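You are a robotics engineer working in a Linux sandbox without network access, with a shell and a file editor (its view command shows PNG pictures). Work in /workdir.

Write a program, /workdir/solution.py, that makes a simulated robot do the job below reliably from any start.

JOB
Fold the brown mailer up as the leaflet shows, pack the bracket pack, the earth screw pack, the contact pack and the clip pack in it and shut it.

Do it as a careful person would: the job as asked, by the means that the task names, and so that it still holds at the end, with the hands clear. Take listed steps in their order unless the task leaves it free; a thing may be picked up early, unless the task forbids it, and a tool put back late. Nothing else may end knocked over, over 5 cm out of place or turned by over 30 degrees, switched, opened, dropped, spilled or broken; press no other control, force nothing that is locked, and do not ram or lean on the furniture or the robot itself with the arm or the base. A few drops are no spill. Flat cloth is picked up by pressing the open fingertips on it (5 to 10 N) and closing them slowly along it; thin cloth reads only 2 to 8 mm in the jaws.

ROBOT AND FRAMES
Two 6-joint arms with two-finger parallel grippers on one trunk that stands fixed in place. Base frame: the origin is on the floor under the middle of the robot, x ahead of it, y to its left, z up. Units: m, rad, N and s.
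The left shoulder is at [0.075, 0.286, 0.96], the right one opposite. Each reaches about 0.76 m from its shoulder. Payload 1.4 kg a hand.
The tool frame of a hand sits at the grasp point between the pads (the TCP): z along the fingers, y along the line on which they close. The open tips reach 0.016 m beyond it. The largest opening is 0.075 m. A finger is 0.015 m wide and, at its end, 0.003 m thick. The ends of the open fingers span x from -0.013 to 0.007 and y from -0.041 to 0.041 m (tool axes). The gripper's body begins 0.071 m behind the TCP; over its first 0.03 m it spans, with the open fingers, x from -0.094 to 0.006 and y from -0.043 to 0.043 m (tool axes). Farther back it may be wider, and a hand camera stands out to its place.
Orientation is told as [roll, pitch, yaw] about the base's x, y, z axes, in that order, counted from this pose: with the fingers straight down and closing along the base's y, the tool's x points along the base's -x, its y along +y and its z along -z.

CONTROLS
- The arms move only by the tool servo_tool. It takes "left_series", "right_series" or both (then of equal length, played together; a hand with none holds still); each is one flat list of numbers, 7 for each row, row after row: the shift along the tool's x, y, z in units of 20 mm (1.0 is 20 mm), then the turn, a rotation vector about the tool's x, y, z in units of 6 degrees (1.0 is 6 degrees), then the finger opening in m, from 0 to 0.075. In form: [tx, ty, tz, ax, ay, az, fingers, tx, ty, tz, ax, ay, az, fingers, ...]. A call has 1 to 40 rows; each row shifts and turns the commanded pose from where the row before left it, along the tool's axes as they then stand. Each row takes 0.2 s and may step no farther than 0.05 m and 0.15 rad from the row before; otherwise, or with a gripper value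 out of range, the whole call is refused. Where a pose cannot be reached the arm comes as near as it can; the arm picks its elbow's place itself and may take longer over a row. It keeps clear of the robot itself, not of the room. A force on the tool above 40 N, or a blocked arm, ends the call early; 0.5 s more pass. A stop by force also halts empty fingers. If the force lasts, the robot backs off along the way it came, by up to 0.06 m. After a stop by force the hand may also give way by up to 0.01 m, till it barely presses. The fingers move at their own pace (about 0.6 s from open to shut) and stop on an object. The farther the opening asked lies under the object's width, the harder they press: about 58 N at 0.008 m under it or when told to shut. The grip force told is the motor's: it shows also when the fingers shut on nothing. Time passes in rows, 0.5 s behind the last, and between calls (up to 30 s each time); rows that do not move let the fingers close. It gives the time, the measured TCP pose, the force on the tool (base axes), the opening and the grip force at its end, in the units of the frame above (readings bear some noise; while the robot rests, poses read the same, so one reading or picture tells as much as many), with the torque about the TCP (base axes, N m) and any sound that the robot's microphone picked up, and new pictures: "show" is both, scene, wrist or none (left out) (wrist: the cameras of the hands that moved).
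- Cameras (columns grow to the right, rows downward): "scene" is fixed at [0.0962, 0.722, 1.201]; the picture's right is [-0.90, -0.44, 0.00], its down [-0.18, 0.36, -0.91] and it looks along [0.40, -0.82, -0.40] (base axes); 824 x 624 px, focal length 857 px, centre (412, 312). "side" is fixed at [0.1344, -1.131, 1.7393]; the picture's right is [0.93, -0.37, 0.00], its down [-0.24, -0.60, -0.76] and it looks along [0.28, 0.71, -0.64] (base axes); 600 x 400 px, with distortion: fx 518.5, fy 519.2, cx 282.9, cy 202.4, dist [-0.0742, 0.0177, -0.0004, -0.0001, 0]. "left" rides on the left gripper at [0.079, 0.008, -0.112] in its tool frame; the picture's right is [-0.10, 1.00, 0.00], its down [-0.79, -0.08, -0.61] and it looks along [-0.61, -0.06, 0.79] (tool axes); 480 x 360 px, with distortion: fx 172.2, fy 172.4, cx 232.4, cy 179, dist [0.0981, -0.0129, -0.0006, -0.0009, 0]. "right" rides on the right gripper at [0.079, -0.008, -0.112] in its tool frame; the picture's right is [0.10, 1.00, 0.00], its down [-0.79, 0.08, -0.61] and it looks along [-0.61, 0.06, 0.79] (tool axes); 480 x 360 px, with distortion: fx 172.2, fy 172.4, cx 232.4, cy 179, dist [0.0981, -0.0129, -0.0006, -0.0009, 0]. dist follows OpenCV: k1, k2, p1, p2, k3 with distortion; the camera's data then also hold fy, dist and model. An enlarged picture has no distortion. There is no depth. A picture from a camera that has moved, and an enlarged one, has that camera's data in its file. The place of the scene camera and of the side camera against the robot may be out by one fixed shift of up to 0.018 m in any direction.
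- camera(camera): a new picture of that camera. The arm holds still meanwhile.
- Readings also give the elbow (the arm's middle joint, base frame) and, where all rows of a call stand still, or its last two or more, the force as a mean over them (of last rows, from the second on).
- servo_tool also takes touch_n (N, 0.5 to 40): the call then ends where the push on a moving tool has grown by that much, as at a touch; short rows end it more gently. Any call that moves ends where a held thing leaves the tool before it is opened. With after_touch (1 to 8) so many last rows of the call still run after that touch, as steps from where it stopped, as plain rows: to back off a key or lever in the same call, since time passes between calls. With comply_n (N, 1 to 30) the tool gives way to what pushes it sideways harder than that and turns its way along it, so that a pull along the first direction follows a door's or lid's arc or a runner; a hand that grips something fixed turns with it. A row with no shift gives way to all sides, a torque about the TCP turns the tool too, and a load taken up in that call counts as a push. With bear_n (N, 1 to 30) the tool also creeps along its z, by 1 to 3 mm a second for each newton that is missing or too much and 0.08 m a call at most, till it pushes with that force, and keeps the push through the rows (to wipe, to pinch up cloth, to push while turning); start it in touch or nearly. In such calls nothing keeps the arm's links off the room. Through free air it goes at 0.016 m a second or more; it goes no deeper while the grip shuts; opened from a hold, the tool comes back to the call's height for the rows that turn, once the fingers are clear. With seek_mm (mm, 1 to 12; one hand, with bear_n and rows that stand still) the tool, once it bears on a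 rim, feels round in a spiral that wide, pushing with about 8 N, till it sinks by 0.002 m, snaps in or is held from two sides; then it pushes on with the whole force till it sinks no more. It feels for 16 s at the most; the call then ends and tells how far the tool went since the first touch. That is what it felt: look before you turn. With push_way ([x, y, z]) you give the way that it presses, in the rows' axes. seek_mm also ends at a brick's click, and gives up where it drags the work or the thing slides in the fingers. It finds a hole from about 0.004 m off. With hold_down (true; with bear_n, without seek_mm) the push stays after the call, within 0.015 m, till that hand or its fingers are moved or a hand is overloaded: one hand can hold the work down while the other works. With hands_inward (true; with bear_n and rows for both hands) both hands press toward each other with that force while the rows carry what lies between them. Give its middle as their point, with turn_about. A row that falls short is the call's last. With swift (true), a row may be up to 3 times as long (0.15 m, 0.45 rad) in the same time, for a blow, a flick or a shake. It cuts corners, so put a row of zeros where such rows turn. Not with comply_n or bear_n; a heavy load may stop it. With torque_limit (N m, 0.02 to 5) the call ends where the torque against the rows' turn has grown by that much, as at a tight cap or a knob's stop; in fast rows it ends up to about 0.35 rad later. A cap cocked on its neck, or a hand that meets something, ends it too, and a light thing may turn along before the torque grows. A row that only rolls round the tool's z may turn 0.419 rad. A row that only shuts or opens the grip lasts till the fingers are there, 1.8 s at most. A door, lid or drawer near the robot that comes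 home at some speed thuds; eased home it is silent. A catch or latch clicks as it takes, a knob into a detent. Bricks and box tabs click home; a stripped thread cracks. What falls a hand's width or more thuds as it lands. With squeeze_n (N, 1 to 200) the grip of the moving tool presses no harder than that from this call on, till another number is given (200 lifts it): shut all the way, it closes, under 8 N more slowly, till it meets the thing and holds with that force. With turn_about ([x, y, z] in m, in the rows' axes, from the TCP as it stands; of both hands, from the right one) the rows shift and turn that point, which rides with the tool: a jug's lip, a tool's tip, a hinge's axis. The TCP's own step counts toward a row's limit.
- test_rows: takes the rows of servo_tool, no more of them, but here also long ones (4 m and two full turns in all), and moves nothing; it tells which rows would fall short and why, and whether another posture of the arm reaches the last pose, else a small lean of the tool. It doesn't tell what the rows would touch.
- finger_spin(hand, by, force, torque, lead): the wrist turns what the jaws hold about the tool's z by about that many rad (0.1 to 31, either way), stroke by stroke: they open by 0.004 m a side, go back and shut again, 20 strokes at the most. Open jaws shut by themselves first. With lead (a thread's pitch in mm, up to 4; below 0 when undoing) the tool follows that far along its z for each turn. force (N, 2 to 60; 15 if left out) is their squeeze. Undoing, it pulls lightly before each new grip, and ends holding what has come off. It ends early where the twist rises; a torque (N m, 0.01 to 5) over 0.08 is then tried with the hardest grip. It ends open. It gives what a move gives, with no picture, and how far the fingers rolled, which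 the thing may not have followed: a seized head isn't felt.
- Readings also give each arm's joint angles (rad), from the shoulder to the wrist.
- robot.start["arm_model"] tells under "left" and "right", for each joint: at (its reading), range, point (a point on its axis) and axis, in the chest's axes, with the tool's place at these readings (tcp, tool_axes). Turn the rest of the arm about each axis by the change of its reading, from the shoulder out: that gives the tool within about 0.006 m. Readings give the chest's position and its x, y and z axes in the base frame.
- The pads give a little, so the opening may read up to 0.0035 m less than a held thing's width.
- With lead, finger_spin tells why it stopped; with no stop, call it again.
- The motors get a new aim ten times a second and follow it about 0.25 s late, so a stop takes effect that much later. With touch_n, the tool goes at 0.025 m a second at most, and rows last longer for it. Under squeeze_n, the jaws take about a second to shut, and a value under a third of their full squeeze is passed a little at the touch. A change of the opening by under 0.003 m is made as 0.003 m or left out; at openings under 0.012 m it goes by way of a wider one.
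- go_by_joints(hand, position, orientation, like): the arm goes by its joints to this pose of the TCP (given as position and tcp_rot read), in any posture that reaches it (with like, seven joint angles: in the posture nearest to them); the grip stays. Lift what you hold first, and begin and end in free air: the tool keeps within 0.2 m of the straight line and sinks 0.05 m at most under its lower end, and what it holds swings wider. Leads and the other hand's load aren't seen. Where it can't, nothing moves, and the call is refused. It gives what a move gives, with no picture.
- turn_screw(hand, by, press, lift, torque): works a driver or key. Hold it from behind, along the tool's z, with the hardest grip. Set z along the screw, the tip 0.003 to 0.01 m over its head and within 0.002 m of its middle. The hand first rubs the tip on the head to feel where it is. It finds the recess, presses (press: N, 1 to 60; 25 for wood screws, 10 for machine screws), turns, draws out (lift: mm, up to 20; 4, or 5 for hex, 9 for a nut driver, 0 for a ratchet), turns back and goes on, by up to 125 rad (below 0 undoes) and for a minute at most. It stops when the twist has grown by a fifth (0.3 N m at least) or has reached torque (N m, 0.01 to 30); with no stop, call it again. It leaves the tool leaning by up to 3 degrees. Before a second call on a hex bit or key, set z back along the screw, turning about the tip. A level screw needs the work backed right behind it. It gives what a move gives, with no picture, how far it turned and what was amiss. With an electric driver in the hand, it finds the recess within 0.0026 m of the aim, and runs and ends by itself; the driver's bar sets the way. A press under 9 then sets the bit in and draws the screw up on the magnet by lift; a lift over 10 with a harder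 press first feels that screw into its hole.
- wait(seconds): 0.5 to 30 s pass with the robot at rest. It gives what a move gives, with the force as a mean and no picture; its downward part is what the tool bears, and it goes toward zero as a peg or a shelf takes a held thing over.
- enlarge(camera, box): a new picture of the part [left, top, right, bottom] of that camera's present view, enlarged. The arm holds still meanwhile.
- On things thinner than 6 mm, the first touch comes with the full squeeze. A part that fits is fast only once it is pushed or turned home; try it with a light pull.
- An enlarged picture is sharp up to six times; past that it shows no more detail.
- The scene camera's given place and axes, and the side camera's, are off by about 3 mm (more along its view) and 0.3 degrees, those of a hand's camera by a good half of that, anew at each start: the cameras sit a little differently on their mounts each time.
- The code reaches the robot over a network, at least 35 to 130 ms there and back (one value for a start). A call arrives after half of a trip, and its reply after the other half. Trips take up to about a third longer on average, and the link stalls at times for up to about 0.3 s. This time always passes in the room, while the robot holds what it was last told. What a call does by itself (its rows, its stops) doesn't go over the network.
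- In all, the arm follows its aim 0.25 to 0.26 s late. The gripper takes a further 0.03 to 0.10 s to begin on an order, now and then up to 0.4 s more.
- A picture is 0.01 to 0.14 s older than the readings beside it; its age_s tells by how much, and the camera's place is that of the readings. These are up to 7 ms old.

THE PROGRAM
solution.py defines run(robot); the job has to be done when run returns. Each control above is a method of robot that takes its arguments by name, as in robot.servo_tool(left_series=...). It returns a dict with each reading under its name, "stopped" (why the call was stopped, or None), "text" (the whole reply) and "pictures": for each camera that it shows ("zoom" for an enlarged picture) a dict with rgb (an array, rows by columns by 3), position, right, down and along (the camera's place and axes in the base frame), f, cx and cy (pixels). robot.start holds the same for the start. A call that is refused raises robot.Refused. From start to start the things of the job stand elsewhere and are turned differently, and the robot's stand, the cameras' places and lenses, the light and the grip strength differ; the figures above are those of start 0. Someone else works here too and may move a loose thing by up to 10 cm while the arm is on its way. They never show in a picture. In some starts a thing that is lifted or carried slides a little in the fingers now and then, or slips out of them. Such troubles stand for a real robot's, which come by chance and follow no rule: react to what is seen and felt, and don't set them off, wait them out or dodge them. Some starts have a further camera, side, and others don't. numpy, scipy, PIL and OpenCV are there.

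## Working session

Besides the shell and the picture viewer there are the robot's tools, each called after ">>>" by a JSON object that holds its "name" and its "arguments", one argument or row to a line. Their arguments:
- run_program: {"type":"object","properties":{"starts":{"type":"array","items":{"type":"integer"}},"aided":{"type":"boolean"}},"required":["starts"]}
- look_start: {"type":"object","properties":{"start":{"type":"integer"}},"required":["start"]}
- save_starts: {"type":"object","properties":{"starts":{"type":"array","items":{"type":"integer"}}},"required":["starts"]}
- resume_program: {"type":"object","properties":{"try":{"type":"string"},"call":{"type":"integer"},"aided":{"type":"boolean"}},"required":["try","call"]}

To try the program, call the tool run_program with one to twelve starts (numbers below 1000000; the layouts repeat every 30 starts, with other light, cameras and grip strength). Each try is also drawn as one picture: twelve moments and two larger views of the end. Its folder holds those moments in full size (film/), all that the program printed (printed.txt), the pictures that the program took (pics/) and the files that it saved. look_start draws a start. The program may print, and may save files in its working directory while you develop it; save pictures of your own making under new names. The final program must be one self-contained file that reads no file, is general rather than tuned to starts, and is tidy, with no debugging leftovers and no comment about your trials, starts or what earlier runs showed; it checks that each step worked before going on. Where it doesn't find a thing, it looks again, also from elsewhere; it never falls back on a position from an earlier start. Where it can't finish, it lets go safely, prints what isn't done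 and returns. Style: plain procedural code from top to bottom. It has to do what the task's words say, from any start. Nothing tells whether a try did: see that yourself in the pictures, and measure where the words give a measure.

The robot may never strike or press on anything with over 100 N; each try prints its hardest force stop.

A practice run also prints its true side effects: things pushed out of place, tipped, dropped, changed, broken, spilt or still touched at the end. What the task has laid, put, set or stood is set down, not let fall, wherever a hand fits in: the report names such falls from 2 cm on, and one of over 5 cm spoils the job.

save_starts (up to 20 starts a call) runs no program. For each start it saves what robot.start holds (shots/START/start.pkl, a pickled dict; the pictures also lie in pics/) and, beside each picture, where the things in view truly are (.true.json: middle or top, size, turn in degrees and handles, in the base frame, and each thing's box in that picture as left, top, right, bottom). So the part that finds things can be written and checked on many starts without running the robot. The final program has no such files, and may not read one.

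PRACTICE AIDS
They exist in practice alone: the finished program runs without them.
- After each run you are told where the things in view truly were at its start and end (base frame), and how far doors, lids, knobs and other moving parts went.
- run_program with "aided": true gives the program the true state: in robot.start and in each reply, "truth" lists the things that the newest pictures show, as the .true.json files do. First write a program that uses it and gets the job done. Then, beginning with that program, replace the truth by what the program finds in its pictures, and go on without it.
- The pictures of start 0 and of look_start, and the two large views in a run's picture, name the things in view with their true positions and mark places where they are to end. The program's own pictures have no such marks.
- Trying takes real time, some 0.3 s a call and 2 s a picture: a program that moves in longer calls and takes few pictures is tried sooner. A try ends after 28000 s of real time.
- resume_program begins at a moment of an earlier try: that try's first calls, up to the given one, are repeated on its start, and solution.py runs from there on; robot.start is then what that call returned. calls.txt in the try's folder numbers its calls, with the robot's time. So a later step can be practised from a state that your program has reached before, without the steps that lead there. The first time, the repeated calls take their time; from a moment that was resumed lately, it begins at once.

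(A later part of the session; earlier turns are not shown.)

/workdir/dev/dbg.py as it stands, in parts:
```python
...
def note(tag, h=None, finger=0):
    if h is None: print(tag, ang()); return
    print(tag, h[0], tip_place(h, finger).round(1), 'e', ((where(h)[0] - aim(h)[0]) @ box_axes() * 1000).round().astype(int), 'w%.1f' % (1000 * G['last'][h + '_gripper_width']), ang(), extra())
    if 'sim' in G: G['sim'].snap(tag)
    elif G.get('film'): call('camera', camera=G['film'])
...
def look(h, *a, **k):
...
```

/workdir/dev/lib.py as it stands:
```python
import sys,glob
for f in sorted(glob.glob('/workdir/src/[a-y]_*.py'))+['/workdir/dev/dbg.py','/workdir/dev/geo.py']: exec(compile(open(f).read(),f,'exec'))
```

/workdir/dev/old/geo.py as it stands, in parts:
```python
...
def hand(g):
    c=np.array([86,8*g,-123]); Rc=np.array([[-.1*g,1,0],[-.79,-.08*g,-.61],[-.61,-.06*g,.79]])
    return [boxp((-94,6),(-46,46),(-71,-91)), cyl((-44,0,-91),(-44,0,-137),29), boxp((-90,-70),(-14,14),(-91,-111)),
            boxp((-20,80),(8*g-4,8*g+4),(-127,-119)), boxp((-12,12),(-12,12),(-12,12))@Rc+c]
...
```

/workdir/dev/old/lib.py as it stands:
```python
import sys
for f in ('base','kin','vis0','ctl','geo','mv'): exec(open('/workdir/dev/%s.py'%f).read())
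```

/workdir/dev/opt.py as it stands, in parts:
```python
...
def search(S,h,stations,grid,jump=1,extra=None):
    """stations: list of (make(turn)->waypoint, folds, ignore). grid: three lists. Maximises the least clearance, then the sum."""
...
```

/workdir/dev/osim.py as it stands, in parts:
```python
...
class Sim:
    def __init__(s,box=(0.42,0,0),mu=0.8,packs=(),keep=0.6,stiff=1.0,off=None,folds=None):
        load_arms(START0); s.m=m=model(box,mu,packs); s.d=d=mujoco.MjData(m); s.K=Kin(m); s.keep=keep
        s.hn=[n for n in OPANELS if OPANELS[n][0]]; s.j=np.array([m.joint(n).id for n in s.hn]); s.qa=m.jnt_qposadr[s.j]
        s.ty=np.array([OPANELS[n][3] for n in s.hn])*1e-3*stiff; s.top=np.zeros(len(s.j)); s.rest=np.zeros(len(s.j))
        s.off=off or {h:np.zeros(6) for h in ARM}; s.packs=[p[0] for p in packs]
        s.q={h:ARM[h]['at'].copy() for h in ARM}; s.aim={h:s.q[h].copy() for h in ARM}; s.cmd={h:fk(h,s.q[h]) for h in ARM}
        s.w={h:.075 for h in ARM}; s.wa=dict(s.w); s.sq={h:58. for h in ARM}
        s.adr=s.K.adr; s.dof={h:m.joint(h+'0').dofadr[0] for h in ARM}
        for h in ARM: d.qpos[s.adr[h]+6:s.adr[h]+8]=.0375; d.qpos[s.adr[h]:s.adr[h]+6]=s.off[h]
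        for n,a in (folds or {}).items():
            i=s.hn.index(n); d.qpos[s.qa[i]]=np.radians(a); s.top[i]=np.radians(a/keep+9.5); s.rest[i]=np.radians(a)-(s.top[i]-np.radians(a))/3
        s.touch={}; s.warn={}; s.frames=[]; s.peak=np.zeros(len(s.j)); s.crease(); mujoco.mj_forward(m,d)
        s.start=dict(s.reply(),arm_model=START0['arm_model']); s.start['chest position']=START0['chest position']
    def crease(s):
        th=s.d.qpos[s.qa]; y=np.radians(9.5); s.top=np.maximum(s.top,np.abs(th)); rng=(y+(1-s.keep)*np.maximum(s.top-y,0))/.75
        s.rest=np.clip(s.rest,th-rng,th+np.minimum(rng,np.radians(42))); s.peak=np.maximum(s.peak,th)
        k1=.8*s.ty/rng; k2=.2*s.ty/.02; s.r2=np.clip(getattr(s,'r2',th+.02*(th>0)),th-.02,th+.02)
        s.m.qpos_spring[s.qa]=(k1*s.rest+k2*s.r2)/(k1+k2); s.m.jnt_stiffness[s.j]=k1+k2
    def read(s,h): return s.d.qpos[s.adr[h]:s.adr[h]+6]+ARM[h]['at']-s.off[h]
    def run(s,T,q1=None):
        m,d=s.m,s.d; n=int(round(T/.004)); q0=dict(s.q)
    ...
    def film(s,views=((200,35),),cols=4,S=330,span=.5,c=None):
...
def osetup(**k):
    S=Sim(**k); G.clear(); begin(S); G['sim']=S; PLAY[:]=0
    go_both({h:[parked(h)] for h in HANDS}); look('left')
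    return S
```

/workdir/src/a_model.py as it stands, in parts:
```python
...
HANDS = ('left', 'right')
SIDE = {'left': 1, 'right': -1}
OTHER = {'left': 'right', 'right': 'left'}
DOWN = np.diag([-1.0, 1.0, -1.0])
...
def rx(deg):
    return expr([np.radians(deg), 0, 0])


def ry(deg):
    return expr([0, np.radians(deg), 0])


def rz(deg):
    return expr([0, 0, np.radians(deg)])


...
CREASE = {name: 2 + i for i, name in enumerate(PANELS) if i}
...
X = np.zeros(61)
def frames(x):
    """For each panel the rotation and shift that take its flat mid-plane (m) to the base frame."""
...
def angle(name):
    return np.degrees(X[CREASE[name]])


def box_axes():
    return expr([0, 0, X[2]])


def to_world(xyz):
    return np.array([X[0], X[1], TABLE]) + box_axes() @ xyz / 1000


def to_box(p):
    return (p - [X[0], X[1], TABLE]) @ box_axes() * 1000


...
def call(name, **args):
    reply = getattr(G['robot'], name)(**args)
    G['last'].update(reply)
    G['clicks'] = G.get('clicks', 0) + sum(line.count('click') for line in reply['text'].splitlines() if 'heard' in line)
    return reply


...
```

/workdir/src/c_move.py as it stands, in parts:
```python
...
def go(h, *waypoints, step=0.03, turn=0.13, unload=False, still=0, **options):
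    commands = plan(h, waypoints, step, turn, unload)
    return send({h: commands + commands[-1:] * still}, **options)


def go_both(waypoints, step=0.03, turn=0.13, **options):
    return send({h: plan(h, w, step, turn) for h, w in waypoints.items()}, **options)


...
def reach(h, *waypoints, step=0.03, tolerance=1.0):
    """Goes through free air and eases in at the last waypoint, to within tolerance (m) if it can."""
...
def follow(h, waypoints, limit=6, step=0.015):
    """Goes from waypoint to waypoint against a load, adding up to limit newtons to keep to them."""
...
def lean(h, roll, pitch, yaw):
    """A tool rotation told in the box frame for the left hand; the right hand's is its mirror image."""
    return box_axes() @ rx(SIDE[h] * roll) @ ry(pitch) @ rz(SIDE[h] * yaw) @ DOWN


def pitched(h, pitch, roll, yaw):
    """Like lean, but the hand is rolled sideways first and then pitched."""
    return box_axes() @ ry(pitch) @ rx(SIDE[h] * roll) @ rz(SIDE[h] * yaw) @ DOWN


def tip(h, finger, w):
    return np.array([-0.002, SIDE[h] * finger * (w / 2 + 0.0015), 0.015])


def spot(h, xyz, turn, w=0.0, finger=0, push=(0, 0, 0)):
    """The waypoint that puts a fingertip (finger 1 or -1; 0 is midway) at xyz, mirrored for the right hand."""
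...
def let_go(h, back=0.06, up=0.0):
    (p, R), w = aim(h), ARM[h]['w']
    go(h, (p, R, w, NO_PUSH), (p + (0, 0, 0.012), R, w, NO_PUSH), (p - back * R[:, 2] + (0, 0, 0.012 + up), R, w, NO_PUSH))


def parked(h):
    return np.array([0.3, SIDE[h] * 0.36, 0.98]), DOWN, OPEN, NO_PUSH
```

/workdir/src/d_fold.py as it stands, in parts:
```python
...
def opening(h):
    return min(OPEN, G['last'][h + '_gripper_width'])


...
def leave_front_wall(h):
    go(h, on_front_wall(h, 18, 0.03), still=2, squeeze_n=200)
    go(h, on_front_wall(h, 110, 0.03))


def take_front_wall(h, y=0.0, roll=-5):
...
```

View /workdir/runs/043_start20/film.png

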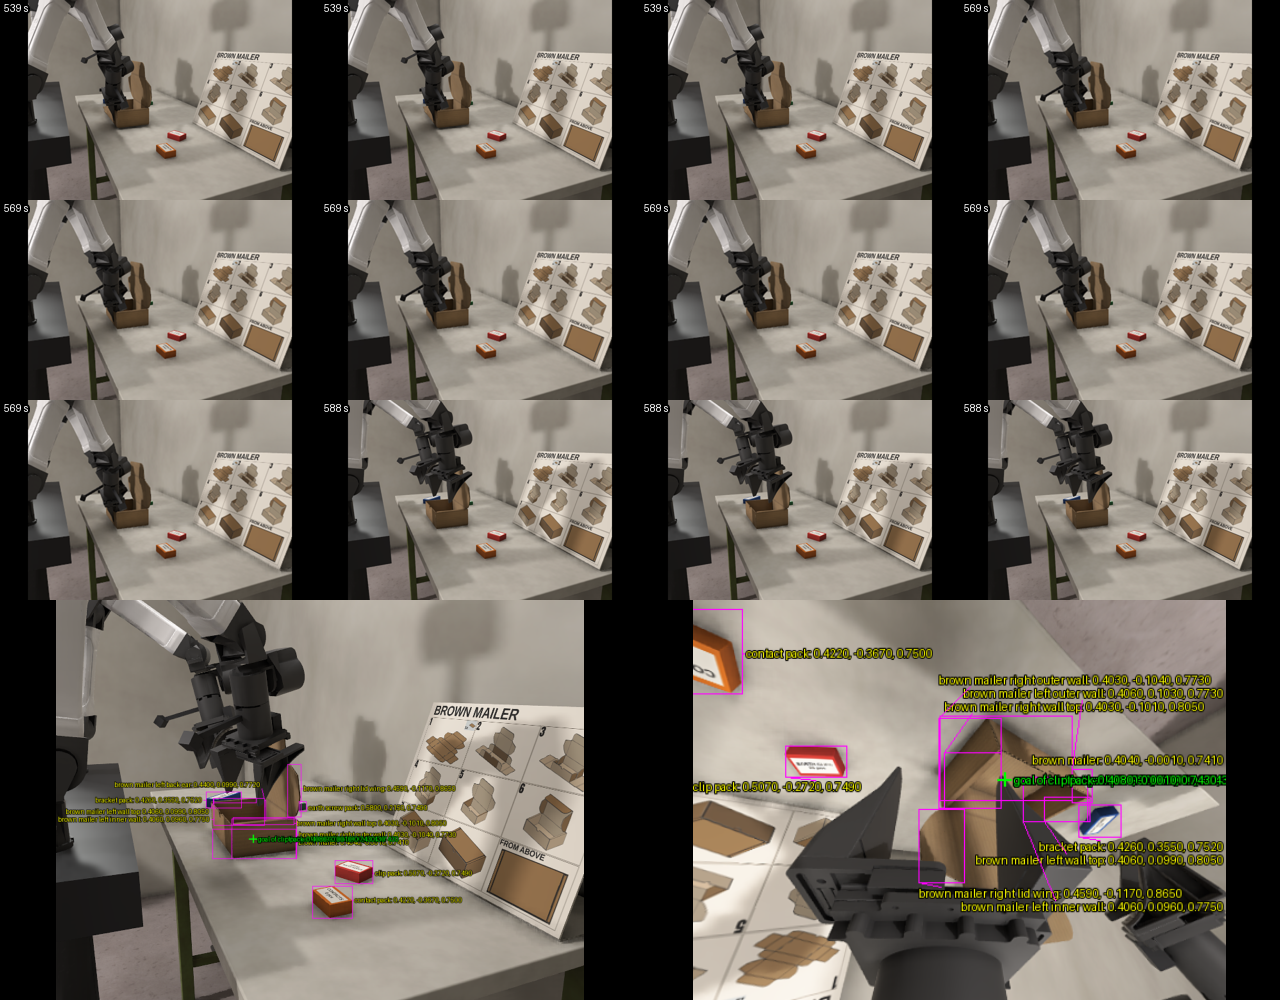

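```bash
cd /workdir; cat dev/opt.py; cat /tmp/o.py; cat /tmp/t2.py | head -30
```

```text
# orientation search along a path (dev only); exec after osim
import itertools
def set_state(S, folds):
    K=S.K; d=K.d; d.qpos[:]=S.d.qpos
    for n,a in folds.items(): d.qpos[S.qa[S.hn.index(n)]]=np.radians(a)
def clearance(S,h,wp,q0,ignore=(),tipskip=True):
    """(score mm, what, q)"""
    K=S.K; q,short=motor_for(h,wp[0],wp[1],q0)
    if short>1e-3: return -50-short*1e3,'ik',q0
    lo,hi=ARM[h]['range'].T; m=np.minimum(q-lo,hi-q); m[2]=(m[2]-.25)/2
    K.put(h,q,wp[2]); mujoco.mj_kinematics(K.m,K.d)
    mine=[i for i in K.g[h] if '.l1' not in K.nm[i]]
    cards=[i for i in K.cards if K.nm[i] not in ignore]
    body=[i for i in mine if '.f' not in K.nm[i] or K.nm[i][-1]=='2']
    near=[i for i in cards if K.nm[i] in ('base',) or 'outer' in K.nm[i] or 'inner' in K.nm[i] or 'top' in K.nm[i]] if tipskip else []
    out=[(m.min()*.15,'J%d'%(m.argmin()+1),''),K.dist(mine,[i for i in cards if i not in near],.04),K.dist(body,near+[i for i in K.cards if K.nm[i] in ignore]+[K.nm.index('table')],.04)]
    a=K.dist(mine,[K.slab],.06); out.append((a[0]-.012,*a[1:]))
    a=K.dist(mine,K.g[OTHER[h]],.06); out.append((a[0]-.005,*a[1:]))
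    b=min(out,key=lambda x:x[0]); return b[0]*1e3,'%s/%s'%b[1:],q
def search(S,h,stations,grid,jump=1,extra=None):
    """stations: list of (make(turn)->waypoint, folds, ignore). grid: three lists. Maximises the least clearance, then the sum."""
    shape=tuple(map(len,grid)); T=[];W=[]
    for make,folds,ignore in stations:
        set_state(S,folds); t=np.zeros(shape); w={}; q0=ARM[h]['q']
        for ix in np.ndindex(shape):
            turn=tuple(g[i] for g,i in zip(grid,ix)); wp=make(turn)
            if wp is None: t[ix],w[ix]=-99,'no'; continue
            t[ix],w[ix],_=clearance(S,h,wp,q0,ignore)
        T.append(t);W.append(w)
    cost=[np.exp(-np.clip(t,-30,40)/6) for t in T]; acc=[cost[0]]; back=[]
    for c in cost[1:]:
        a=np.full(shape,1e18); b={}
        for ix in np.ndindex(shape):
            for dx in itertools.product(range(-jump,jump+1),repeat=3):
                j=tuple(np.add(ix,dx))
                if min(j)<0 or any(np.greater_equal(j,shape)): continue
                v=acc[-1][j]+c[ix]+.01*np.abs(dx).sum()
                if v<a[ix]: a[ix]=v;b[ix]=j
        acc.append(a);back.append(b)
    ix=np.unravel_index(acc[-1].argmin(),shape); path=[ix]
    for b in back[::-1]: path.append(b[path[-1]])
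    for k,ix in enumerate(path[::-1]): print(k,tuple(g[i] for g,i in zip(grid,ix)),'%.0f'%T[k][ix],W[k][ix])
turned=pitched
exec(open('/workdir/dev/lib.py').read()); exec(open('/workdir/dev/osim.py').read()); exec(open('/workdir/dev/opt.py').read())
S=osetup(box=(.395,-.02,21),mu=.6,folds={'front wall':82,'back wall':72,'lid':3})
press('right',(-30,203),(0,-15,0),.048,above=100); h='left'
st=[]
for deg,r,out in ((68,80,25),(75,78,6),(90,72,6),(105,66,6),(120,62,6),(135,60,6),(148,60,6),(158,60,6)):
    x, z = arc(61.5, 1, deg, r, out)
    st.append((lambda t,x=x,z=z:spot(h,(x,65,z),turned(h,*t)),{'back wall':deg,'lid':min(3,(152-deg)*1.7)},('back wall','lid')))
search(S,h,st,([50,40,30,20,10,0,-10,-20],[-10,-20,-30,-40,-50,-60],[60,40,20,0,-20,-40]))
exec(open('/workdir/dev/lib.py').read()); exec(open('/workdir/dev/osim.py').read())
import io,contextlib,multiprocessing as mp
def one(a):
    wall,mu,g,err=a
    F={'front wall':84,'back wall':wall,'lid':0}
    for h in HANDS: F[h+' front ear']=86; F[h+' back ear']=81
    out=io.StringIO()
    with contextlib.redirect_stdout(out):
        S=osetup(box=(.415,0,0),mu=mu,folds=F); G.update(g)
        take_front_wall('right',45,-25); look('left'); X[FIRST['left']+6:FIRST['left']+9]=np.array(err)/1000
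        roll_side('left',True)
    import re
    L=out.getvalue().split('\n'); g=lambda t:' '.join(re.findall(r'(?:bwa|lwto|liwa|lbea|lfea|lowa)=(\d+)',[l for l in L if l.startswith(t)][0]))
    return a,g('160'),g('180'),g('215'),g('260'),g('shut')
print('bwa lbea lfea liwa lowa lwto')
with mp.Pool(2) as p:
    for x in p.imap(one,eval(sys.argv[1])): print(*x,sep=' | ')
```

```bash
cd /workdir; cat > src/e_lid.py <<'E'


# ---------------------------------------------------------------- the lid

def on_panel(h, name, point, folds):
    """A point of the flat blank (z up from the card's middle) in the box frame, mirrored for the right hand."""
    x, mirror = X.copy(), np.array([1, SIDE[h], 1])
    for crease, deg in folds.items():
        x[CREASE[crease]] = np.radians(deg)
    R, t = frames(x)[name]
    return mirror * to_box(R @ (mirror * point) / 1000 + t)
E
python - <<'E'
s=open('/workdir/dev/osim.py').read()
s=s.replace("        s.m.qpos_spring[s.qa]=(k1*s.rest+k2*s.r2)/(k1+k2); s.m.jnt_stiffness[s.j]=k1+k2\n","        s.m.qpos_spring[s.qa]=(k1*s.rest+k2*s.r2)/(k1+k2); s.m.jnt_stiffness[s.j]=k1+k2\n        for n,a in getattr(s,'lock',{}).items(): i=s.hn.index(n); s.m.qpos_spring[s.qa[i]]=np.radians(a); s.m.jnt_stiffness[s.j[i]]=6\n")
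s=s.replace("off=None,folds=None):","off=None,folds=None,lock=None,load=0):")
s=s.replace("        for n,a in (folds or {}).items():","        s.lock=lock or {}; b=m.body('base'); b.inertia[:]*=1+load/b.mass[0]/2; b.mass[0]+=load\n        for n in s.lock: m.dof_armature[m.joint(n).dofadr[0]]=2e-4; m.dof_damping[m.joint(n).dofadr[0]]=.05\n        for n,a in {**(folds or {}),**s.lock}.items():")
s+='''
TRAY={'front wall':88.8,'back wall':89,**{h+' '+n:a for h in HANDS for n,a in (('front ear',89.5),('back ear',89.5),('outer wall',89.6),('wall top',80),('inner wall',99.5))}}
'''
open('/workdir/dev/osim.py','w').write(s)
E
cat > /tmp/o.py <<'E'
exec(open('/workdir/dev/lib.py').read()); exec(open('/workdir/dev/osim.py').read()); exec(open('/workdir/dev/opt.py').read())
S=osetup(box=(.415,0,0),mu=.6,folds={'lid':3},lock=TRAY,load=.1)
take_front_wall('right',45,-25); look('left'); h='left'
if sys.argv[1]=='tuck':
  for flip in (0,180):
    st=[]
    for lid,deg in ((3,0),(0,30),(-3,60),(-5,90),(-5,115),(-5,135)):
        F={'lid':lid,'tuck flap':deg}
        def make(t,F=F,deg=deg,lid=lid):
            R=box_axes()@ry(-(89+lid+deg))@rz(t[0])@rx(-90+t[1])@DOWN@rz(flip)
            return spot(h,on_panel(h,'tuck flap',(244.2+t[2],62,0),F),R,.004)
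        st.append((make,F,('tuck flap',)))
    search(S,h,st,([-70,-60,-50,-40,-30,-20,-10,0,10,20,30,40],[0],[25,35,45]))
else:
  for tuck in (0,75):
    st=[]
    for deg in (0,25,50,75,100,120,140,158):
        F={'lid':3,'left lid wing':deg,'tuck flap':tuck}
        st.append((lambda t,F=F:spot(h,on_panel(h,'left lid wing',(190,134,-7),F),pitched(h,*t)),F,()))
    search(S,h,st,([30,15,0,-15,-30,-45,-60,-75],[-15,-30,-45,-60,-75],[90,60,30,0,-30,-60,-90]))
E
(python /tmp/o.py tuck > /tmp/a.txt & python /tmp/o.py wing > /tmp/b.txt; wait; cat /tmp/a.txt /tmp/b.txt)
```

```text
grip r [-62.1  43.2  21.2] e [0 2 0] w2.6 bwa=89 fwa=89 lbea=90 lfea=90 liwa=100 lowa=90 lwto=80 li=3 rbea=90 rfea=90 riwa=100 rowa=90 rwto=80 | 414 1 0 a1 t0  :: 
0 (-10, 0, 35) 32 J5/
1 (-10, 0, 35) 32 l.f-1.0/lid
2 (-10, 0, 35) 30 l.f-1.0/lid
3 (0, 0, 35) 17 J4/
4 (10, 0, 25) -62 ik
5 (20, 0, 25) -11 l.f-1.2/left lid wing
0 (-30, 0, 45) 29 J6/
1 (-30, 0, 45) 35 J6/
2 (-20, 0, 45) 14 l.f+1.2/left lid wing
3 (-10, 0, 45) -2 l.f+1.2/left lid wing
4 (0, 0, 35) -8 l.f+1.2/left lid wing
5 (10, 0, 25) -10 l.f+1.1/lid
grip r [-62.1  43.2  21.2] e [0 2 0] w2.6 bwa=89 fwa=89 lbea=90 lfea=90 liwa=100 lowa=90 lwto=80 li=3 rbea=90 rfea=90 riwa=100 rowa=90 rwto=80 | 414 1 0 a1 t0  :: 
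0 (15, -30, 90) 3 l.f+1.1/left lid wing
1 (15, -45, 90) 2 l.f+1.0/left lid wing
2 (30, -60, 90) 5 l.f-1.0/left lid wing
3 (15, -75, 90) 4 l.f+1.0/left lid wing
4 (0, -75, 60) 4 l.f-1.0/left lid wing
5 (-15, -75, 90) 15 l.f-1.1/left lid wing
6 (-30, -60, 90) 3 l.f-1.0/left lid wing
7 (-30, -45, 90) 3 l.f-1.0/left lid wing
0 (15, -30, 90) 3 l.f+1.1/left lid wing
1 (15, -45, 90) 2 l.f+1.0/left lid wing
2 (30, -60, 90) 5 l.f-1.0/left lid wing
3 (15, -75, 90) 4 l.f+1.0/left lid wing
4 (0, -75, 60) 4 l.f-1.0/left lid wing
5 (-15, -75, 90) 15 l.f-1.1/left lid wing
6 (-30, -60, 90) 3 l.f-1.0/left lid wing
7 (-30, -45, 90) 3 l.f-1.0/left lid wing
```

```bash
cd /workdir; cat > /tmp/o.py <<'E'
exec(open('/workdir/dev/lib.py').read()); exec(open('/workdir/dev/osim.py').read()); exec(open('/workdir/dev/opt.py').read())
S=osetup(box=(.415,0,0),mu=.6,folds={'lid':3},lock=TRAY,load=.1)
h='left'
W={'left lid wing':90,'right lid wing':90}
if sys.argv[1]=='a':
    st=[]
    for lid,deg in ((3,52),(5,70),(15,85),(30,95),(42,100),(50,115),(62,116),(70,112)):
        F={'lid':lid,'tuck flap':deg,**W}
        st.append((lambda t,F=F:spot(h,on_panel(h,'tuck flap',(244.2+(38 if F['lid']<65 else 28),15,-10),F),pitched(h,*t)),F,()))
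    search(S,h,st,([15,0,-15,-30,-45,-60,-75],[0,-15,-30,-45,-60],[90,60,30,0,-30,-60,-90]))
    st=[]
    for lid,deg in ((30,95),(42,100),(50,115),(62,116),(70,112),(90,90)):
        F={'lid':lid,'tuck flap':deg,**W}
        st.append((lambda t,F=F:spot(h,on_panel(h,'lid',(124.6+55,25,-10),F),pitched(h,*t)),F,()))
    search(S,h,st,([45,30,15,0,-15],[0,-15,-30,-45,-60],[90,60,30,0,-30,-60,-90]))
else:
    take_front_wall('right',45,-25); look('left')
    st=[]
    for deg in (0,25,50,75,100,120,140,158):
        F={'lid':0,'left lid wing':deg,'tuck flap':55}
        st.append((lambda t,F=F:spot(h,on_panel(h,'left lid wing',(190,134,-10),F),rz(t[0])@lean(h,t[1],0,t[2])),F,()))
    search(S,h,st,([-30,-15,0,15,30,45,60],[-30,-45,-60,-75],[90,60,30,0,-30,-60,-90]))
    for lids in ((3,0,-5,-10,-10),(3,-5,-12,-20,-20)):
      st=[]
      for lid,deg in zip(lids,(0,30,60,85,102)):
        F={'lid':lid,'tuck flap':deg}
        def make(t,F=F,deg=deg,lid=lid):
            R=box_axes()@ry(-(89+lid+deg))@rz(t[0])@rx(-90+t[1])@DOWN
            return spot(h,on_panel(h,'tuck flap',(244.2+t[2],62,0),F),R,.004)
        st.append((make,F,('tuck flap',)))
      search(S,h,st,([-50,-40,-30,-20,-10,0,10,20,30,40],[0],[25,35]))
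E
(python /tmp/o.py a > /tmp/a.txt & python /tmp/o.py wing > /tmp/b.txt; wait; cat /tmp/a.txt /tmp/b.txt | cut -c1-80)
```

```text
0 (15, -45, 30) 9 l.f+1.0/tuck flap
1 (0, -30, 30) 9 l.f+1.0/tuck flap
2 (-15, -15, 0) 9 l.f+1.0/tuck flap
3 (-30, 0, 0) 10 l.f+1.0/tuck flap
4 (-45, 0, 0) 10 l.f+1.0/tuck flap
5 (-60, 0, -30) 9 l.f+1.0/tuck flap
6 (-60, -15, -60) 7 l.f+1.0/tuck flap
7 (-45, -15, -60) 11 l.f+1.1/tuck flap
0 (30, -60, 30) 10 l.f-1.0/lid
1 (30, -45, 0) 9 l.f+1.0/lid
2 (45, -60, 0) 11 l.f-1.0/lid
3 (30, -45, 0) 9 l.f+1.0/lid
4 (15, -30, 0) 8 l.f+1.0/lid
5 (0, -15, -30) 22 l.f+1.1/lid
grip r [-62.1  43.2  21.2] e [0 2 0] w2.6 bwa=89 fwa=89 lbea=90 lfea=90 liwa=100
0 (-15, -60, 90) 5 l.f+1.1/left lid wing
1 (-15, -60, 90) 4 l.f+1.0/left lid wing
2 (-15, -45, 60) 12 l.f+1.1/left lid wing
3 (-15, -60, 30) 6 l.f-1.0/left lid wing
4 (0, -60, 0) 16 l.f-1.1/left lid wing
5 (15, -60, -30) 12 l.f-1.1/left lid wing
6 (30, -45, 0) 8 l.f+1.0/left lid wing
7 (45, -45, 30) 9 l.f+1.0/left lid wing
0 (-10, 0, 35) 32 J5/
1 (-10, 0, 35) 32 l.f-1.0/lid
2 (-10, 0, 35) 30 l.f-1.0/lid
3 (-10, 0, 35) 28 l.f-1.0/lid
4 (-10, 0, 25) 11 J4/
0 (-20, 0, 35) 33 l.f-1.0/lid
1 (-20, 0, 35) 32 l.f-1.0/lid
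2 (-20, 0, 35) 31 l.f-1.0/lid
3 (-20, 0, 35) 29 l.f-1.0/lid
4 (-20, 0, 35) 27 l.f-1.0/lid
```

```bash
cd /workdir; cat >> src/e_lid.py <<'E'


def against(h, name, xy, folds, R, gap=0.0, force=0.0):
    """The waypoint that has the shut fingertips gap mm off a panel's outer face, pushing on it with force."""
    point, below = (on_panel(h, name, (*xy, z), folds) for z in (-1.5, -2.5))
    normal = below - point
    n = (box_axes() @ (normal * (1, SIDE[h], 1))) @ R
    clear = max(-n @ (x, y, z) for x, z in ((6, 0), (-3, 0), (-6, -3)) for y in (-3, 3))
    p = to_world((point + (clear + gap) * normal) * (1, SIDE[h], 1)) - R @ tip(h, 0, 0)
    return p, R, 0.0, np.r_[-force * R @ n, 0]


def crease_tuck(h):
    """Takes the tuck flap by its side edge and twists it forward."""
    start = angle('lid')

    def at(lid, deg, w, y=62.0):
        R = box_axes() @ ry(-angle('back wall') - lid - deg) @ rz(-18 * SIDE[h]) @ rx(-90 * SIDE[h]) @ DOWN
        return spot(h, on_panel(h, 'tuck flap', (276, SIDE[h] * SIDE[h] * y, 0), {'lid': lid, 'tuck flap': deg}), R, w)

    reach(h, spot(h, (0, 220, 230), (-50, -10, 0), 0.05), at(start, 0, 0.05, 150), at(start, 0, 0.05, 120))
    go(h, at(start, 0, 0.05), step=0.015)
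    go(h, at(start, 0, 0), still=4, squeeze_n=25)
    note('pinch', h)
    held = opening(h) > 0.0005
    for lid, deg in ((-5, 30), (-12, 60), (-18, 85), (-20, 104)):
        go(h, at(lid, deg, 0), step=0.015, turn=0.1)
        note(deg, h)
    go(h, at(-12, 80, 0), at(-8, 60, 0), step=0.015, turn=0.1)
    go(h, at(-8, 58, 0.035), still=2, squeeze_n=200)
    go(h, at(-8, 58, 0.035, 150))
    note('done', h)
    return held


def sweep_wing(h, goal):
    """The shut fingers push a wing of the lid round its crease to goal degrees, while the other hand holds the mailer."""
    name = h + ' lid wing'
    start = angle(name)

    def at(deg, gap=0.0, force=0.0, out=135.0):
        R = box_axes() @ rz(SIDE[h] * np.interp(deg, (0, 50, 100, 160), (-22, -12, 8, 42))) @ rx(-55 * SIDE[h]) @ rz(90 * SIDE[h]) @ DOWN
        return against(h, name, (186, out), {name: deg}, R, gap, force)

    first = at(start, 18, out=185)
    reach(h, (first[0] + (0, 0, 0.05), *first[1:]), first, at(start, 14))
    note('behind', h)
    degs = np.r_[np.arange(start, goal - 25, 12), goal - 20]
    for part in np.array_split(degs, 4):
        go(h, *[at(deg, 0, 2.2) for deg in part], step=0.012)
        note('%.0f' % part[-1], h)
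    follow(h, [at(goal - 8, 0, 2.2), at(goal, 0, 2.2), at(goal, 0, 2.2)], limit=3)
    call('wait', seconds=3)
    go(h, *[at(deg, 4) for deg in np.arange(goal - 15, 80, -15)], at(85, 20), at(70, 45), step=0.015, unload=True)
    note('done', h)
    let_go(h, 0.05)


def shut_lid(h):
    """One hand steers the tuck flap in behind the front wall while the other brings the lid down."""
    o = OTHER[h]

    def steer(lid, tuck, gap=0.0, force=0.0, depth=38):
        turn = [np.interp(lid + tuck, (50, 100, 165), ends) for ends in ((0, -15, -55), (-35, -25, -20), (20, 0, -35))]
        return against(h, 'tuck flap', (244.2 + depth, 15), {'lid': lid, 'tuck flap': tuck}, pitched(h, *turn), gap, force)

    def lower(lid, gap=0.0, force=0.0, radius=55):
        turn = [np.interp(lid, (35, 62, 90), ends) for ends in ((35, 25, 5), (-52, -42, -28), (0, 0, -10))]
        return against(o, 'lid', (124.6 + radius, 20), {'lid': lid}, pitched(o, *turn), gap, force)

    lid, tuck = angle('lid'), angle('tuck flap')
    reach(o, spot(o, (90, 200, 200), (-45, 20, 0)))
    reach(h, spot(h, (0, 150, 290), (-35, 0, 0)), steer(lid, tuck, 50), steer(lid, tuck, 12))
    note('above', h)
    for step in ((lid, tuck, 0, 1), (8, 72, 0, 2.2), (18, 86, 0, 3), (30, 95, 0, 3.5), (42, 100, 0, 3.8)):
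        go(h, steer(*step), step=0.012)
        note(step[0], h)
    reach(o, lower(42, 40), lower(42, 12))
    note('ready', o)
    for lid, tuck, depth, force in ((42, 102, 38, 2), (45, 112, 38, 4), (54, 118, 38, 5), (63, 118, 36, 5.5), (72, 114, 27, 5.5)):
        go_both({h: [steer(lid, tuck, 0, 4.3, depth)], o: [lower(lid, 0, force)]}, step=0.008)
        note(lid, h)
        note(lid, o)
    go(h, steer(72, 100, 10, 0, 20), steer(72, 100, 60, 0, 10), step=0.012)
    note('away', h)
    go(o, lower(76, 0, 5.5), lower(82, 0, 6, 70), lower(90, 0, 8, 85), step=0.008)
    note('down', o)
    go(o, lower(90, 0, 12, 85), still=3)
    note('press', o)
    let_go(o, 0.05)
    note('free', o)
E
sed -i 's/SIDE\[h\] \* SIDE\[h\] \* y/y/' src/e_lid.py
cat > /tmp/t.py <<'E'
exec(open('/workdir/dev/lib.py').read()); exec(open('/workdir/dev/osim.py').read())
import re
_ang=ang
def ang(r=None): return re.sub(r'\b(fwa|bwa|[lr](bea|fea|iwa|owa|wto))=\d+ ','',_ang(r))
S=osetup(box=(.415,0,0),mu=.6,folds={'lid':5},lock=TRAY,load=.1)
take_front_wall('right',45,-25); look('left')
crease_tuck('left'); look('left'); sweep_wing('left',160); go('left',parked('left')); leave_front_wall('right'); go('right',parked('right'))
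look('left'); take_front_wall('left',45,-25); look('left'); sweep_wing('right',160); go('right',parked('right')); leave_front_wall('left'); go('left',parked('left'))
look('left'); S.frames=[]; shut_lid('right')
S.film(((100,5),),5,300,.6)
E
python /tmp/t.py
```

```text
grip r [-62.   43.2  21.2] e [0 2 0] w2.6 li=5 | 414 1 0 a1 t0  :: 
pinch l [ 52.7  61.9 219.6] e [1 0 0] w2.7 li=5 | 416 3 0 a1 t0  :: l.f+1.0>tf:18 l.f+1.1>tf:12 l.f-1.0>tf:17 l.f-1.1>tf:8
30 l [ 53.9  60.3 217.3] e [-8 -2  0] w1.6 li=3 tfl=21 | 419 2 0 a0 t0  :: l.f+1.0>tf:20 l.f+1.1>tf:12 l.f-1.0>tf:24 l.f-1.1>tf:25
60 l [ 58.4  59.  207.2] e [-7 -3  1] w2.6 li=-2 tfl=50 | 421 1 0 a-0 t0  :: l.f+1.0>tf:51 l.f+1.1>tf:21 l.f-1.0>tf:47 l.f-1.1>tf:34
85 l [ 66.1  58.6 195.7] e [-6 -3  2] w2.6 li=-8 tfl=77 | 422 1 0 a-0 t0  :: l.f+1.0>tf:13 l.f+1.1>tf:13 l.f-1.0>tf:15 l.f-1.1>tf:12
104 l [ 67.8  58.1 185.1] e [-6 -4  3] w2.6 li=-9 tfl=96 | 423 1 0 a-0 t0  :: l.f+1.0>tf:14 l.f+1.1>tf:14 l.f-1.0>tf:18 l.f-1.1>tf:13
done l [ 57.4 149.9 207.2] e [0 0 0] w35.0 li=-3 tfl=52 | 420 2 0 a0 t0  :: l.f+1.0>tf:38 l.f+1.1>tf:18 l.f-1.0>tf:27 l.f-1.1>tf:29
behind l [122.3 103.3 152.8] e [-1  0  1] w0.0 li=-3 tfl=52 | 418 2 0 a0 t0  SHORT 153 TIGHT l4:0.07 l5:0.07 l6:0.07 :: 
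36 l [ 72.5  98.8 157.7] e [-5 -1 -2] w0.0 llwi=29 li=-2 tfl=42 | 417 2 2 a1 t2  SHORT 148 TIGHT l4:0.07 l5:0.07 l6:0.07 :: l.f+1.1>llw:3 r.l3.2>tf:1
72 l [ 56.   91.4 161.5] e [3 7 0] w0.0 llwi=41 tfl=31 | 417 2 3 a1 t2  SHORT 146 TIGHT l4:0.07 l5:0.07 l6:0.07 :: l.f+1.0>llw:4 l.f+1.1>llw:3 r.l3.2>tf:1
108 l [ 60.9  80.1 164.4] e [17 16  5] w0.0 llwi=44 li=4 tfl=24 | 420 -1 5 a-1 t2  SHORT 137 TIGHT l4:0.07 l5:0.07 l6:0.07 :: l.f+1.0>llw:8 l.f+1.1>llw:7 r.l3.2>tf:1
140 l [ 69.2  68.  161.8] e [20 18  8] w0.0 llwi=44 li=4 tfl=24 | 420 -6 4 a-2 t2  SHORT 130 TIGHT l4:0.07 l5:0.07 l6:0.07 :: l.f+1.0>llw:7 l.f+1.1>llw:4 r.l3.2>tf:1
follow l [ 71.9  61.4 158.9] e [18 15  7] w0.0 llwi=43 li=4 tfl=25 | 418 -10 3 a-2 t1  SHORT 130 TIGHT l4:0.07 l5:0.07 l6:0.07 :: l.f+1.0>llw:5 l.f+1.1>llw:8 r.l3.2>tf:1
follow l [ 69.8  68.6 157. ] e [23 27 19] w0.0 llwi=87 li=7 tfl=13 | 416 -19 2 a-2 t1  SHORT 127 TIGHT l3:0.52 l4:0.07 l5:0.08 l6:0.07 :: l.f+1.0>llw:16 l.f+1.0>lid:6 l.f+1.1>llw:24 l.f+1.1>lid:11 r.l3.2>tf:2
follow l [ 67.1  65.5 156.8] e [20 24 19] w0.0 llwi=87 li=7 tfl=11 | 414 -23 1 a-2 t0  SHORT 127 TIGHT l3:0.52 l4:0.07 l6:0.07 :: l.f+1.0>llw:20 l.f+1.1>llw:28 r.l3.2>tf:2
done l [ 72.2 127.3 162.7] e [-2 -1  2] w0.0 llwi=47 li=5 tfl=23 | 411 -10 1 a1 t0  SHORT 145 TIGHT l3:0.51 l4:0.07 l5:0.07 l6:0.07 :: l.f+1.0>llw:15 l.f+1.1>llw:20 r.l3.2>tf:2
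grip l [-61.2  43.8  21. ] e [ 1 -1  0] w2.6 llwi=47 li=4 tfl=23 | 411 -8 0 a1 t0  SHORT 334 TIGHT l3:0.07 l4:0.07 l5:0.07 l6:0.07 :: r.l3.2>tf:0
behind r [ 78.1 133.8 125.5] e [0 0 0] w0.0 llwi=47 li=4 tfl=23 | 413 -9 0 a1 t0  SHORT 47 TIGHT r4:0.07 :: 
36 r [ 40.5 131.5 123.1] e [ 1 -1 -2] w0.0 llwi=47 li=4 rlwi=22 tfl=22 | 408 -11 1 a-0 t0  SHORT 7 TIGHT r4:0.07 :: l.l3.2>tf:1 r.f-1.0>rlw:3
72 r [ 23.8 113.7 121.3] e [ 3 -3 -3] w0.0 llwi=47 li=4 rlwi=65 tfl=22 | 408 -10 0 a0 t0  :: l.l3.2>tf:1 r.f-1.0>rlw:4
108 r [ 24.4  91.2 121.4] e [ 7 -5 -2] w0.0 llwi=47 li=4 rlwi=100 tfl=23 | 410 -8 0 a1 t0  SHORT 6 TIGHT r6:0.07 :: l.l3.2>tf:0 r.f+1.0>rlw:2 r.f-1.0>rlw:3
140 r [ 36.9  80.5 122.7] e [11 -8 -1] w0.0 llwi=47 li=3 rlwi=109 tfl=23 | 415 -2 0 a3 t0  SHORT 42 TIGHT r6:0.07 :: r.f+1.0>rlw:4 r.f-1.0>rlw:2
follow r [ 43.9  77.4 123.6] e [12 -9  0] w0.0 llwi=47 rlwi=109 tfl=23 | 418 0 0 a4 t0  SHORT 54 TIGHT r6:0.07 :: r.f+1.0>rlw:4
follow r [ 41.4  70.3 123. ] e [ 5 -4 -1] w0.0 llwi=47 li=2 rlwi=119 tfl=23 | 418 2 0 a4 t0  SHORT 63 TIGHT r6:0.07 :: r.f+1.0>rlw:4
follow r [ 39.2  68.  123.3] e [ 3 -1 -1] w0.0 llwi=47 li=2 rlwi=120 tfl=23 | 419 2 0 a4 t0  SHORT 63 TIGHT r6:0.07 :: r.f+1.0>rlw:3
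done r [ 37.  154.3 124.8] e [0 0 0] w0.0 llwi=47 li=2 rlwi=64 tfl=23 | 417 -1 0 a2 t0  SHORT 47 TIGHT r6:0.07 :: r.f+1.0>rlw:3
above r [ 63.   15.1 226.9] e [0 0 0] w0.0 llwi=47 li=2 rlwi=64 tfl=23 | 415 -4 0 a2 t0  SHORT 34 TIGHT l4:0.07 r3:0.35 r4:0.07 :: 
1.9881517446648012 r [ 47.4  15.1 220.6] e [-4  0 -1] w0.0 llwi=47 li=3 rlwi=64 tfl=26 | 415 -4 0 a2 t0  :: r.f-1.0>tf:0
8 r [  8.6  15.2 195.3] e [-3  0  0] w0.0 llwi=47 li=15 rlwi=64 tfl=51 | 414 -4 0 a2 t0  :: r.f-1.0>tf:2
18 r [ -0.9  13.5 181.1] e [9 1 7] w0.0 llwi=46 li=17 rlwi=64 tfl=77 | 413 -3 0 a2 t0  :: r.f-1.0>tf:4
30 r [ -5.2  10.2 172. ] e [22  5 21] w0.0 llwi=46 li=17 rlwi=64 tfl=95 | 412 -2 0 a2 t0  :: r.f-1.0>tf:5
42 r [-33.8  20.6 131.2] e [ 8 -5  4] w0.0 llwi=46 li=4 rlwi=64 tfl=62 | 411 -1 0 a2 t0  :: r.f-1.0>tf:6
ready l [ 41.2  20.3 117.6] e [1 0 0] w0.0 llwi=46 li=4 rlwi=64 tfl=61 | 391 -5 0 a4 t0  SHORT 9 TIGHT l3:0.43 l4:0.07 :: l.f+1.0>lid:2
42 r [-32.8  21.9 130.5] e [ 8 -6  4] w0.0 llwi=46 li=4 rlwi=64 tfl=61 | 378 -6 0 a7 t0  :: l.f+1.0>lid:4 r.f-1.1>tf:2
42 l [ 28.   20.5 107.1] e [-2  0 -2] w0.0 llwi=46 li=4 rlwi=64 tfl=61 | 378 -6 0 a7 t0  :: 
45 r [-28.5  20.8 121.3] e [10 -5  4] w0.0 llwi=46 li=4 rlwi=64 tfl=61 | 369 -6 0 a9 t0  :: l.f+1.0>lid:4 r.f-1.1>tf:1
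45 l [18.6 22.8 94.2] e [ -9   2 -13] w0.0 llwi=46 li=4 rlwi=64 tfl=61 | 369 -6 0 a9 t0  :: 
54 r [-28.9  17.9 111.1] e [13 -2 11] w0.0 llwi=46 li=4 rlwi=64 tfl=61 | 360 -6 0 a12 t0  TIGHT r3:0.59 :: l.f+1.0>lid:3 r.f-1.2>tf:1
54 l [ 9.3 25.7 81.8] e [-11   5 -19] w0.0 llwi=46 li=4 rlwi=64 tfl=61 | 360 -6 0 a12 t0  :: 
63 r [-30.9  15.7 100.9] e [16  0 15] w0.0 llwi=46 li=4 rlwi=64 tfl=61 | 355 -7 0 a13 t0  TIGHT r3:0.56 :: l.f+1.0>lid:2 r.f-1.2>tf:0
63 l [ 4.5 28.2 71.4] e [-11   7 -22] w0.0 llwi=46 li=4 rlwi=64 tfl=61 | 355 -7 0 a13 t0  :: 
72 r [-35.1  14.4  94.5] e [17  1 17] w0.0 llwi=46 li=4 rlwi=64 tfl=61 | 353 -7 0 a13 t0  TIGHT r3:0.54 :: l.f+1.0>lid:2 l.f-1.0>lid:1
72 l [ 1.9 30.  63.1] e [ -9   9 -22] w0.0 llwi=46 li=4 rlwi=64 tfl=61 | 353 -7 0 a13 t0  :: 
away r [-114.8   14.9  103.6] e [0 0 0] w0.0 llwi=46 li=4 rlwi=64 tfl=61 | 352 -7 0 a14 t0  TIGHT r3:0.44 :: l.f-1.0>bw:1 l.f-1.0>lid:1 WARN {'r.l5.4/slab': 5}
down l [-23.9  35.8  53.9] e [ -2  15 -15] w0.0 llwi=45 li=8 rlwi=64 tfl=61 | 330 -10 0 a16 t0  :: l.f-1.0>bw:6 l.l5.3>llw:7 l.l5.4>llw:3 WARN {'r.l5.4/slab': -4}
press l [-28.   41.4  49.8] e [ -6  20 -19] w0.0 llwi=44 li=9 rlwi=64 tfl=61 | 326 -10 0 a15 t0  :: l.f-1.0>bw:4 l.l5.3>llw:6 l.l5.4>llw:7 WARN {'r.l5.4/slab': -4}
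free l [-18.3  43.3 124.9] e [0 0 0] w0.0 llwi=44 li=5 rlwi=64 tfl=61 | 326 -12 0 a15 t0  :: l.f-1.0>bw:2 l.l5.3>llw:2 l.l5.4>llw:5 WARN {'r.l5.4/slab': -5}
```

```bash
cd /workdir; cat > /tmp/o.py <<'E'
exec(open('/workdir/dev/lib.py').read()); exec(open('/workdir/dev/osim.py').read()); exec(open('/workdir/dev/opt.py').read())
yaw=float(sys.argv[1])
S=osetup(box=(.415,0,yaw),mu=.6,folds={'lid':0,'tuck flap':55},lock=TRAY,load=.1)
h='left'
take_front_wall('right',55,-35); look('left')
st=[]
for deg in (0,25,50,75,100,120,140,160):
    F={'lid':0,'left lid wing':deg,'tuck flap':55}
    st.append((lambda t,F=F:against(h,'left lid wing',(186,136),F,rz(t[0]+yaw)@rx(t[1])@rz(t[2])@DOWN,14),F,()))
search(S,h,st,([-40,-30,-20,-10,0,10,20,30,40,50,60],[-40,-50,-60,-70],[90,65,40,15,-10,-35,-60,-85]))
E
(python /tmp/o.py 22 > /tmp/a.txt & python /tmp/o.py 0 > /tmp/b.txt; wait; cat /tmp/a.txt /tmp/b.txt | cut -c1-180)
```

```text
grip r [-61.3  53.7  21.8] e [1 1 0] w2.6 bwa=89 fwa=88 lbea=90 lfea=90 liwa=100 lowa=90 lwto=80 rbea=90 rfea=90 riwa=100 rowa=90 rwto=80 tfl=55 | 415 1 0 a22 t0  :: 
0 (-20, -50, 40) 16 l.f+1.1/left lid wing
1 (-20, -50, 15) 15 l.f+1.0/left lid wing
2 (-30, -50, 15) 16 l.f+1.0/left lid wing
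3 (-20, -50, -10) 16 l.f+1.0/left lid wing
4 (-10, -50, 15) 16 l.f+1.0/left lid wing
5 (0, -40, 15) 16 l.f-1.1/left lid wing
6 (10, -50, 40) 14 l.f-1.0/left lid wing
7 (20, -50, 40) 14 l.f-1.0/left lid wing
grip r [-62.6  53.2  21.9] e [-1  2  0] w2.6 bwa=89 fwa=89 lbea=90 lfea=90 liwa=100 lowa=90 lwto=80 rbea=90 rfea=90 riwa=100 rowa=90 rwto=80 tfl=55 | 414 1 0 a1 t0  :: 
0 (-10, -50, 15) 14 l.f+1.0/left lid wing
1 (-10, -50, 15) 14 l.f-1.0/left lid wing
2 (-10, -50, 15) 14 l.f-1.0/left lid wing
3 (-10, -50, 15) 16 l.f+1.0/left lid wing
4 (-10, -50, 15) 16 l.f+1.0/left lid wing
5 (0, -60, 15) 16 l.f+1.0/left lid wing
6 (10, -70, 15) 14 l.f-1.0/left lid wing
7 (20, -70, 40) 15 l.f-1.1/left lid wing
```

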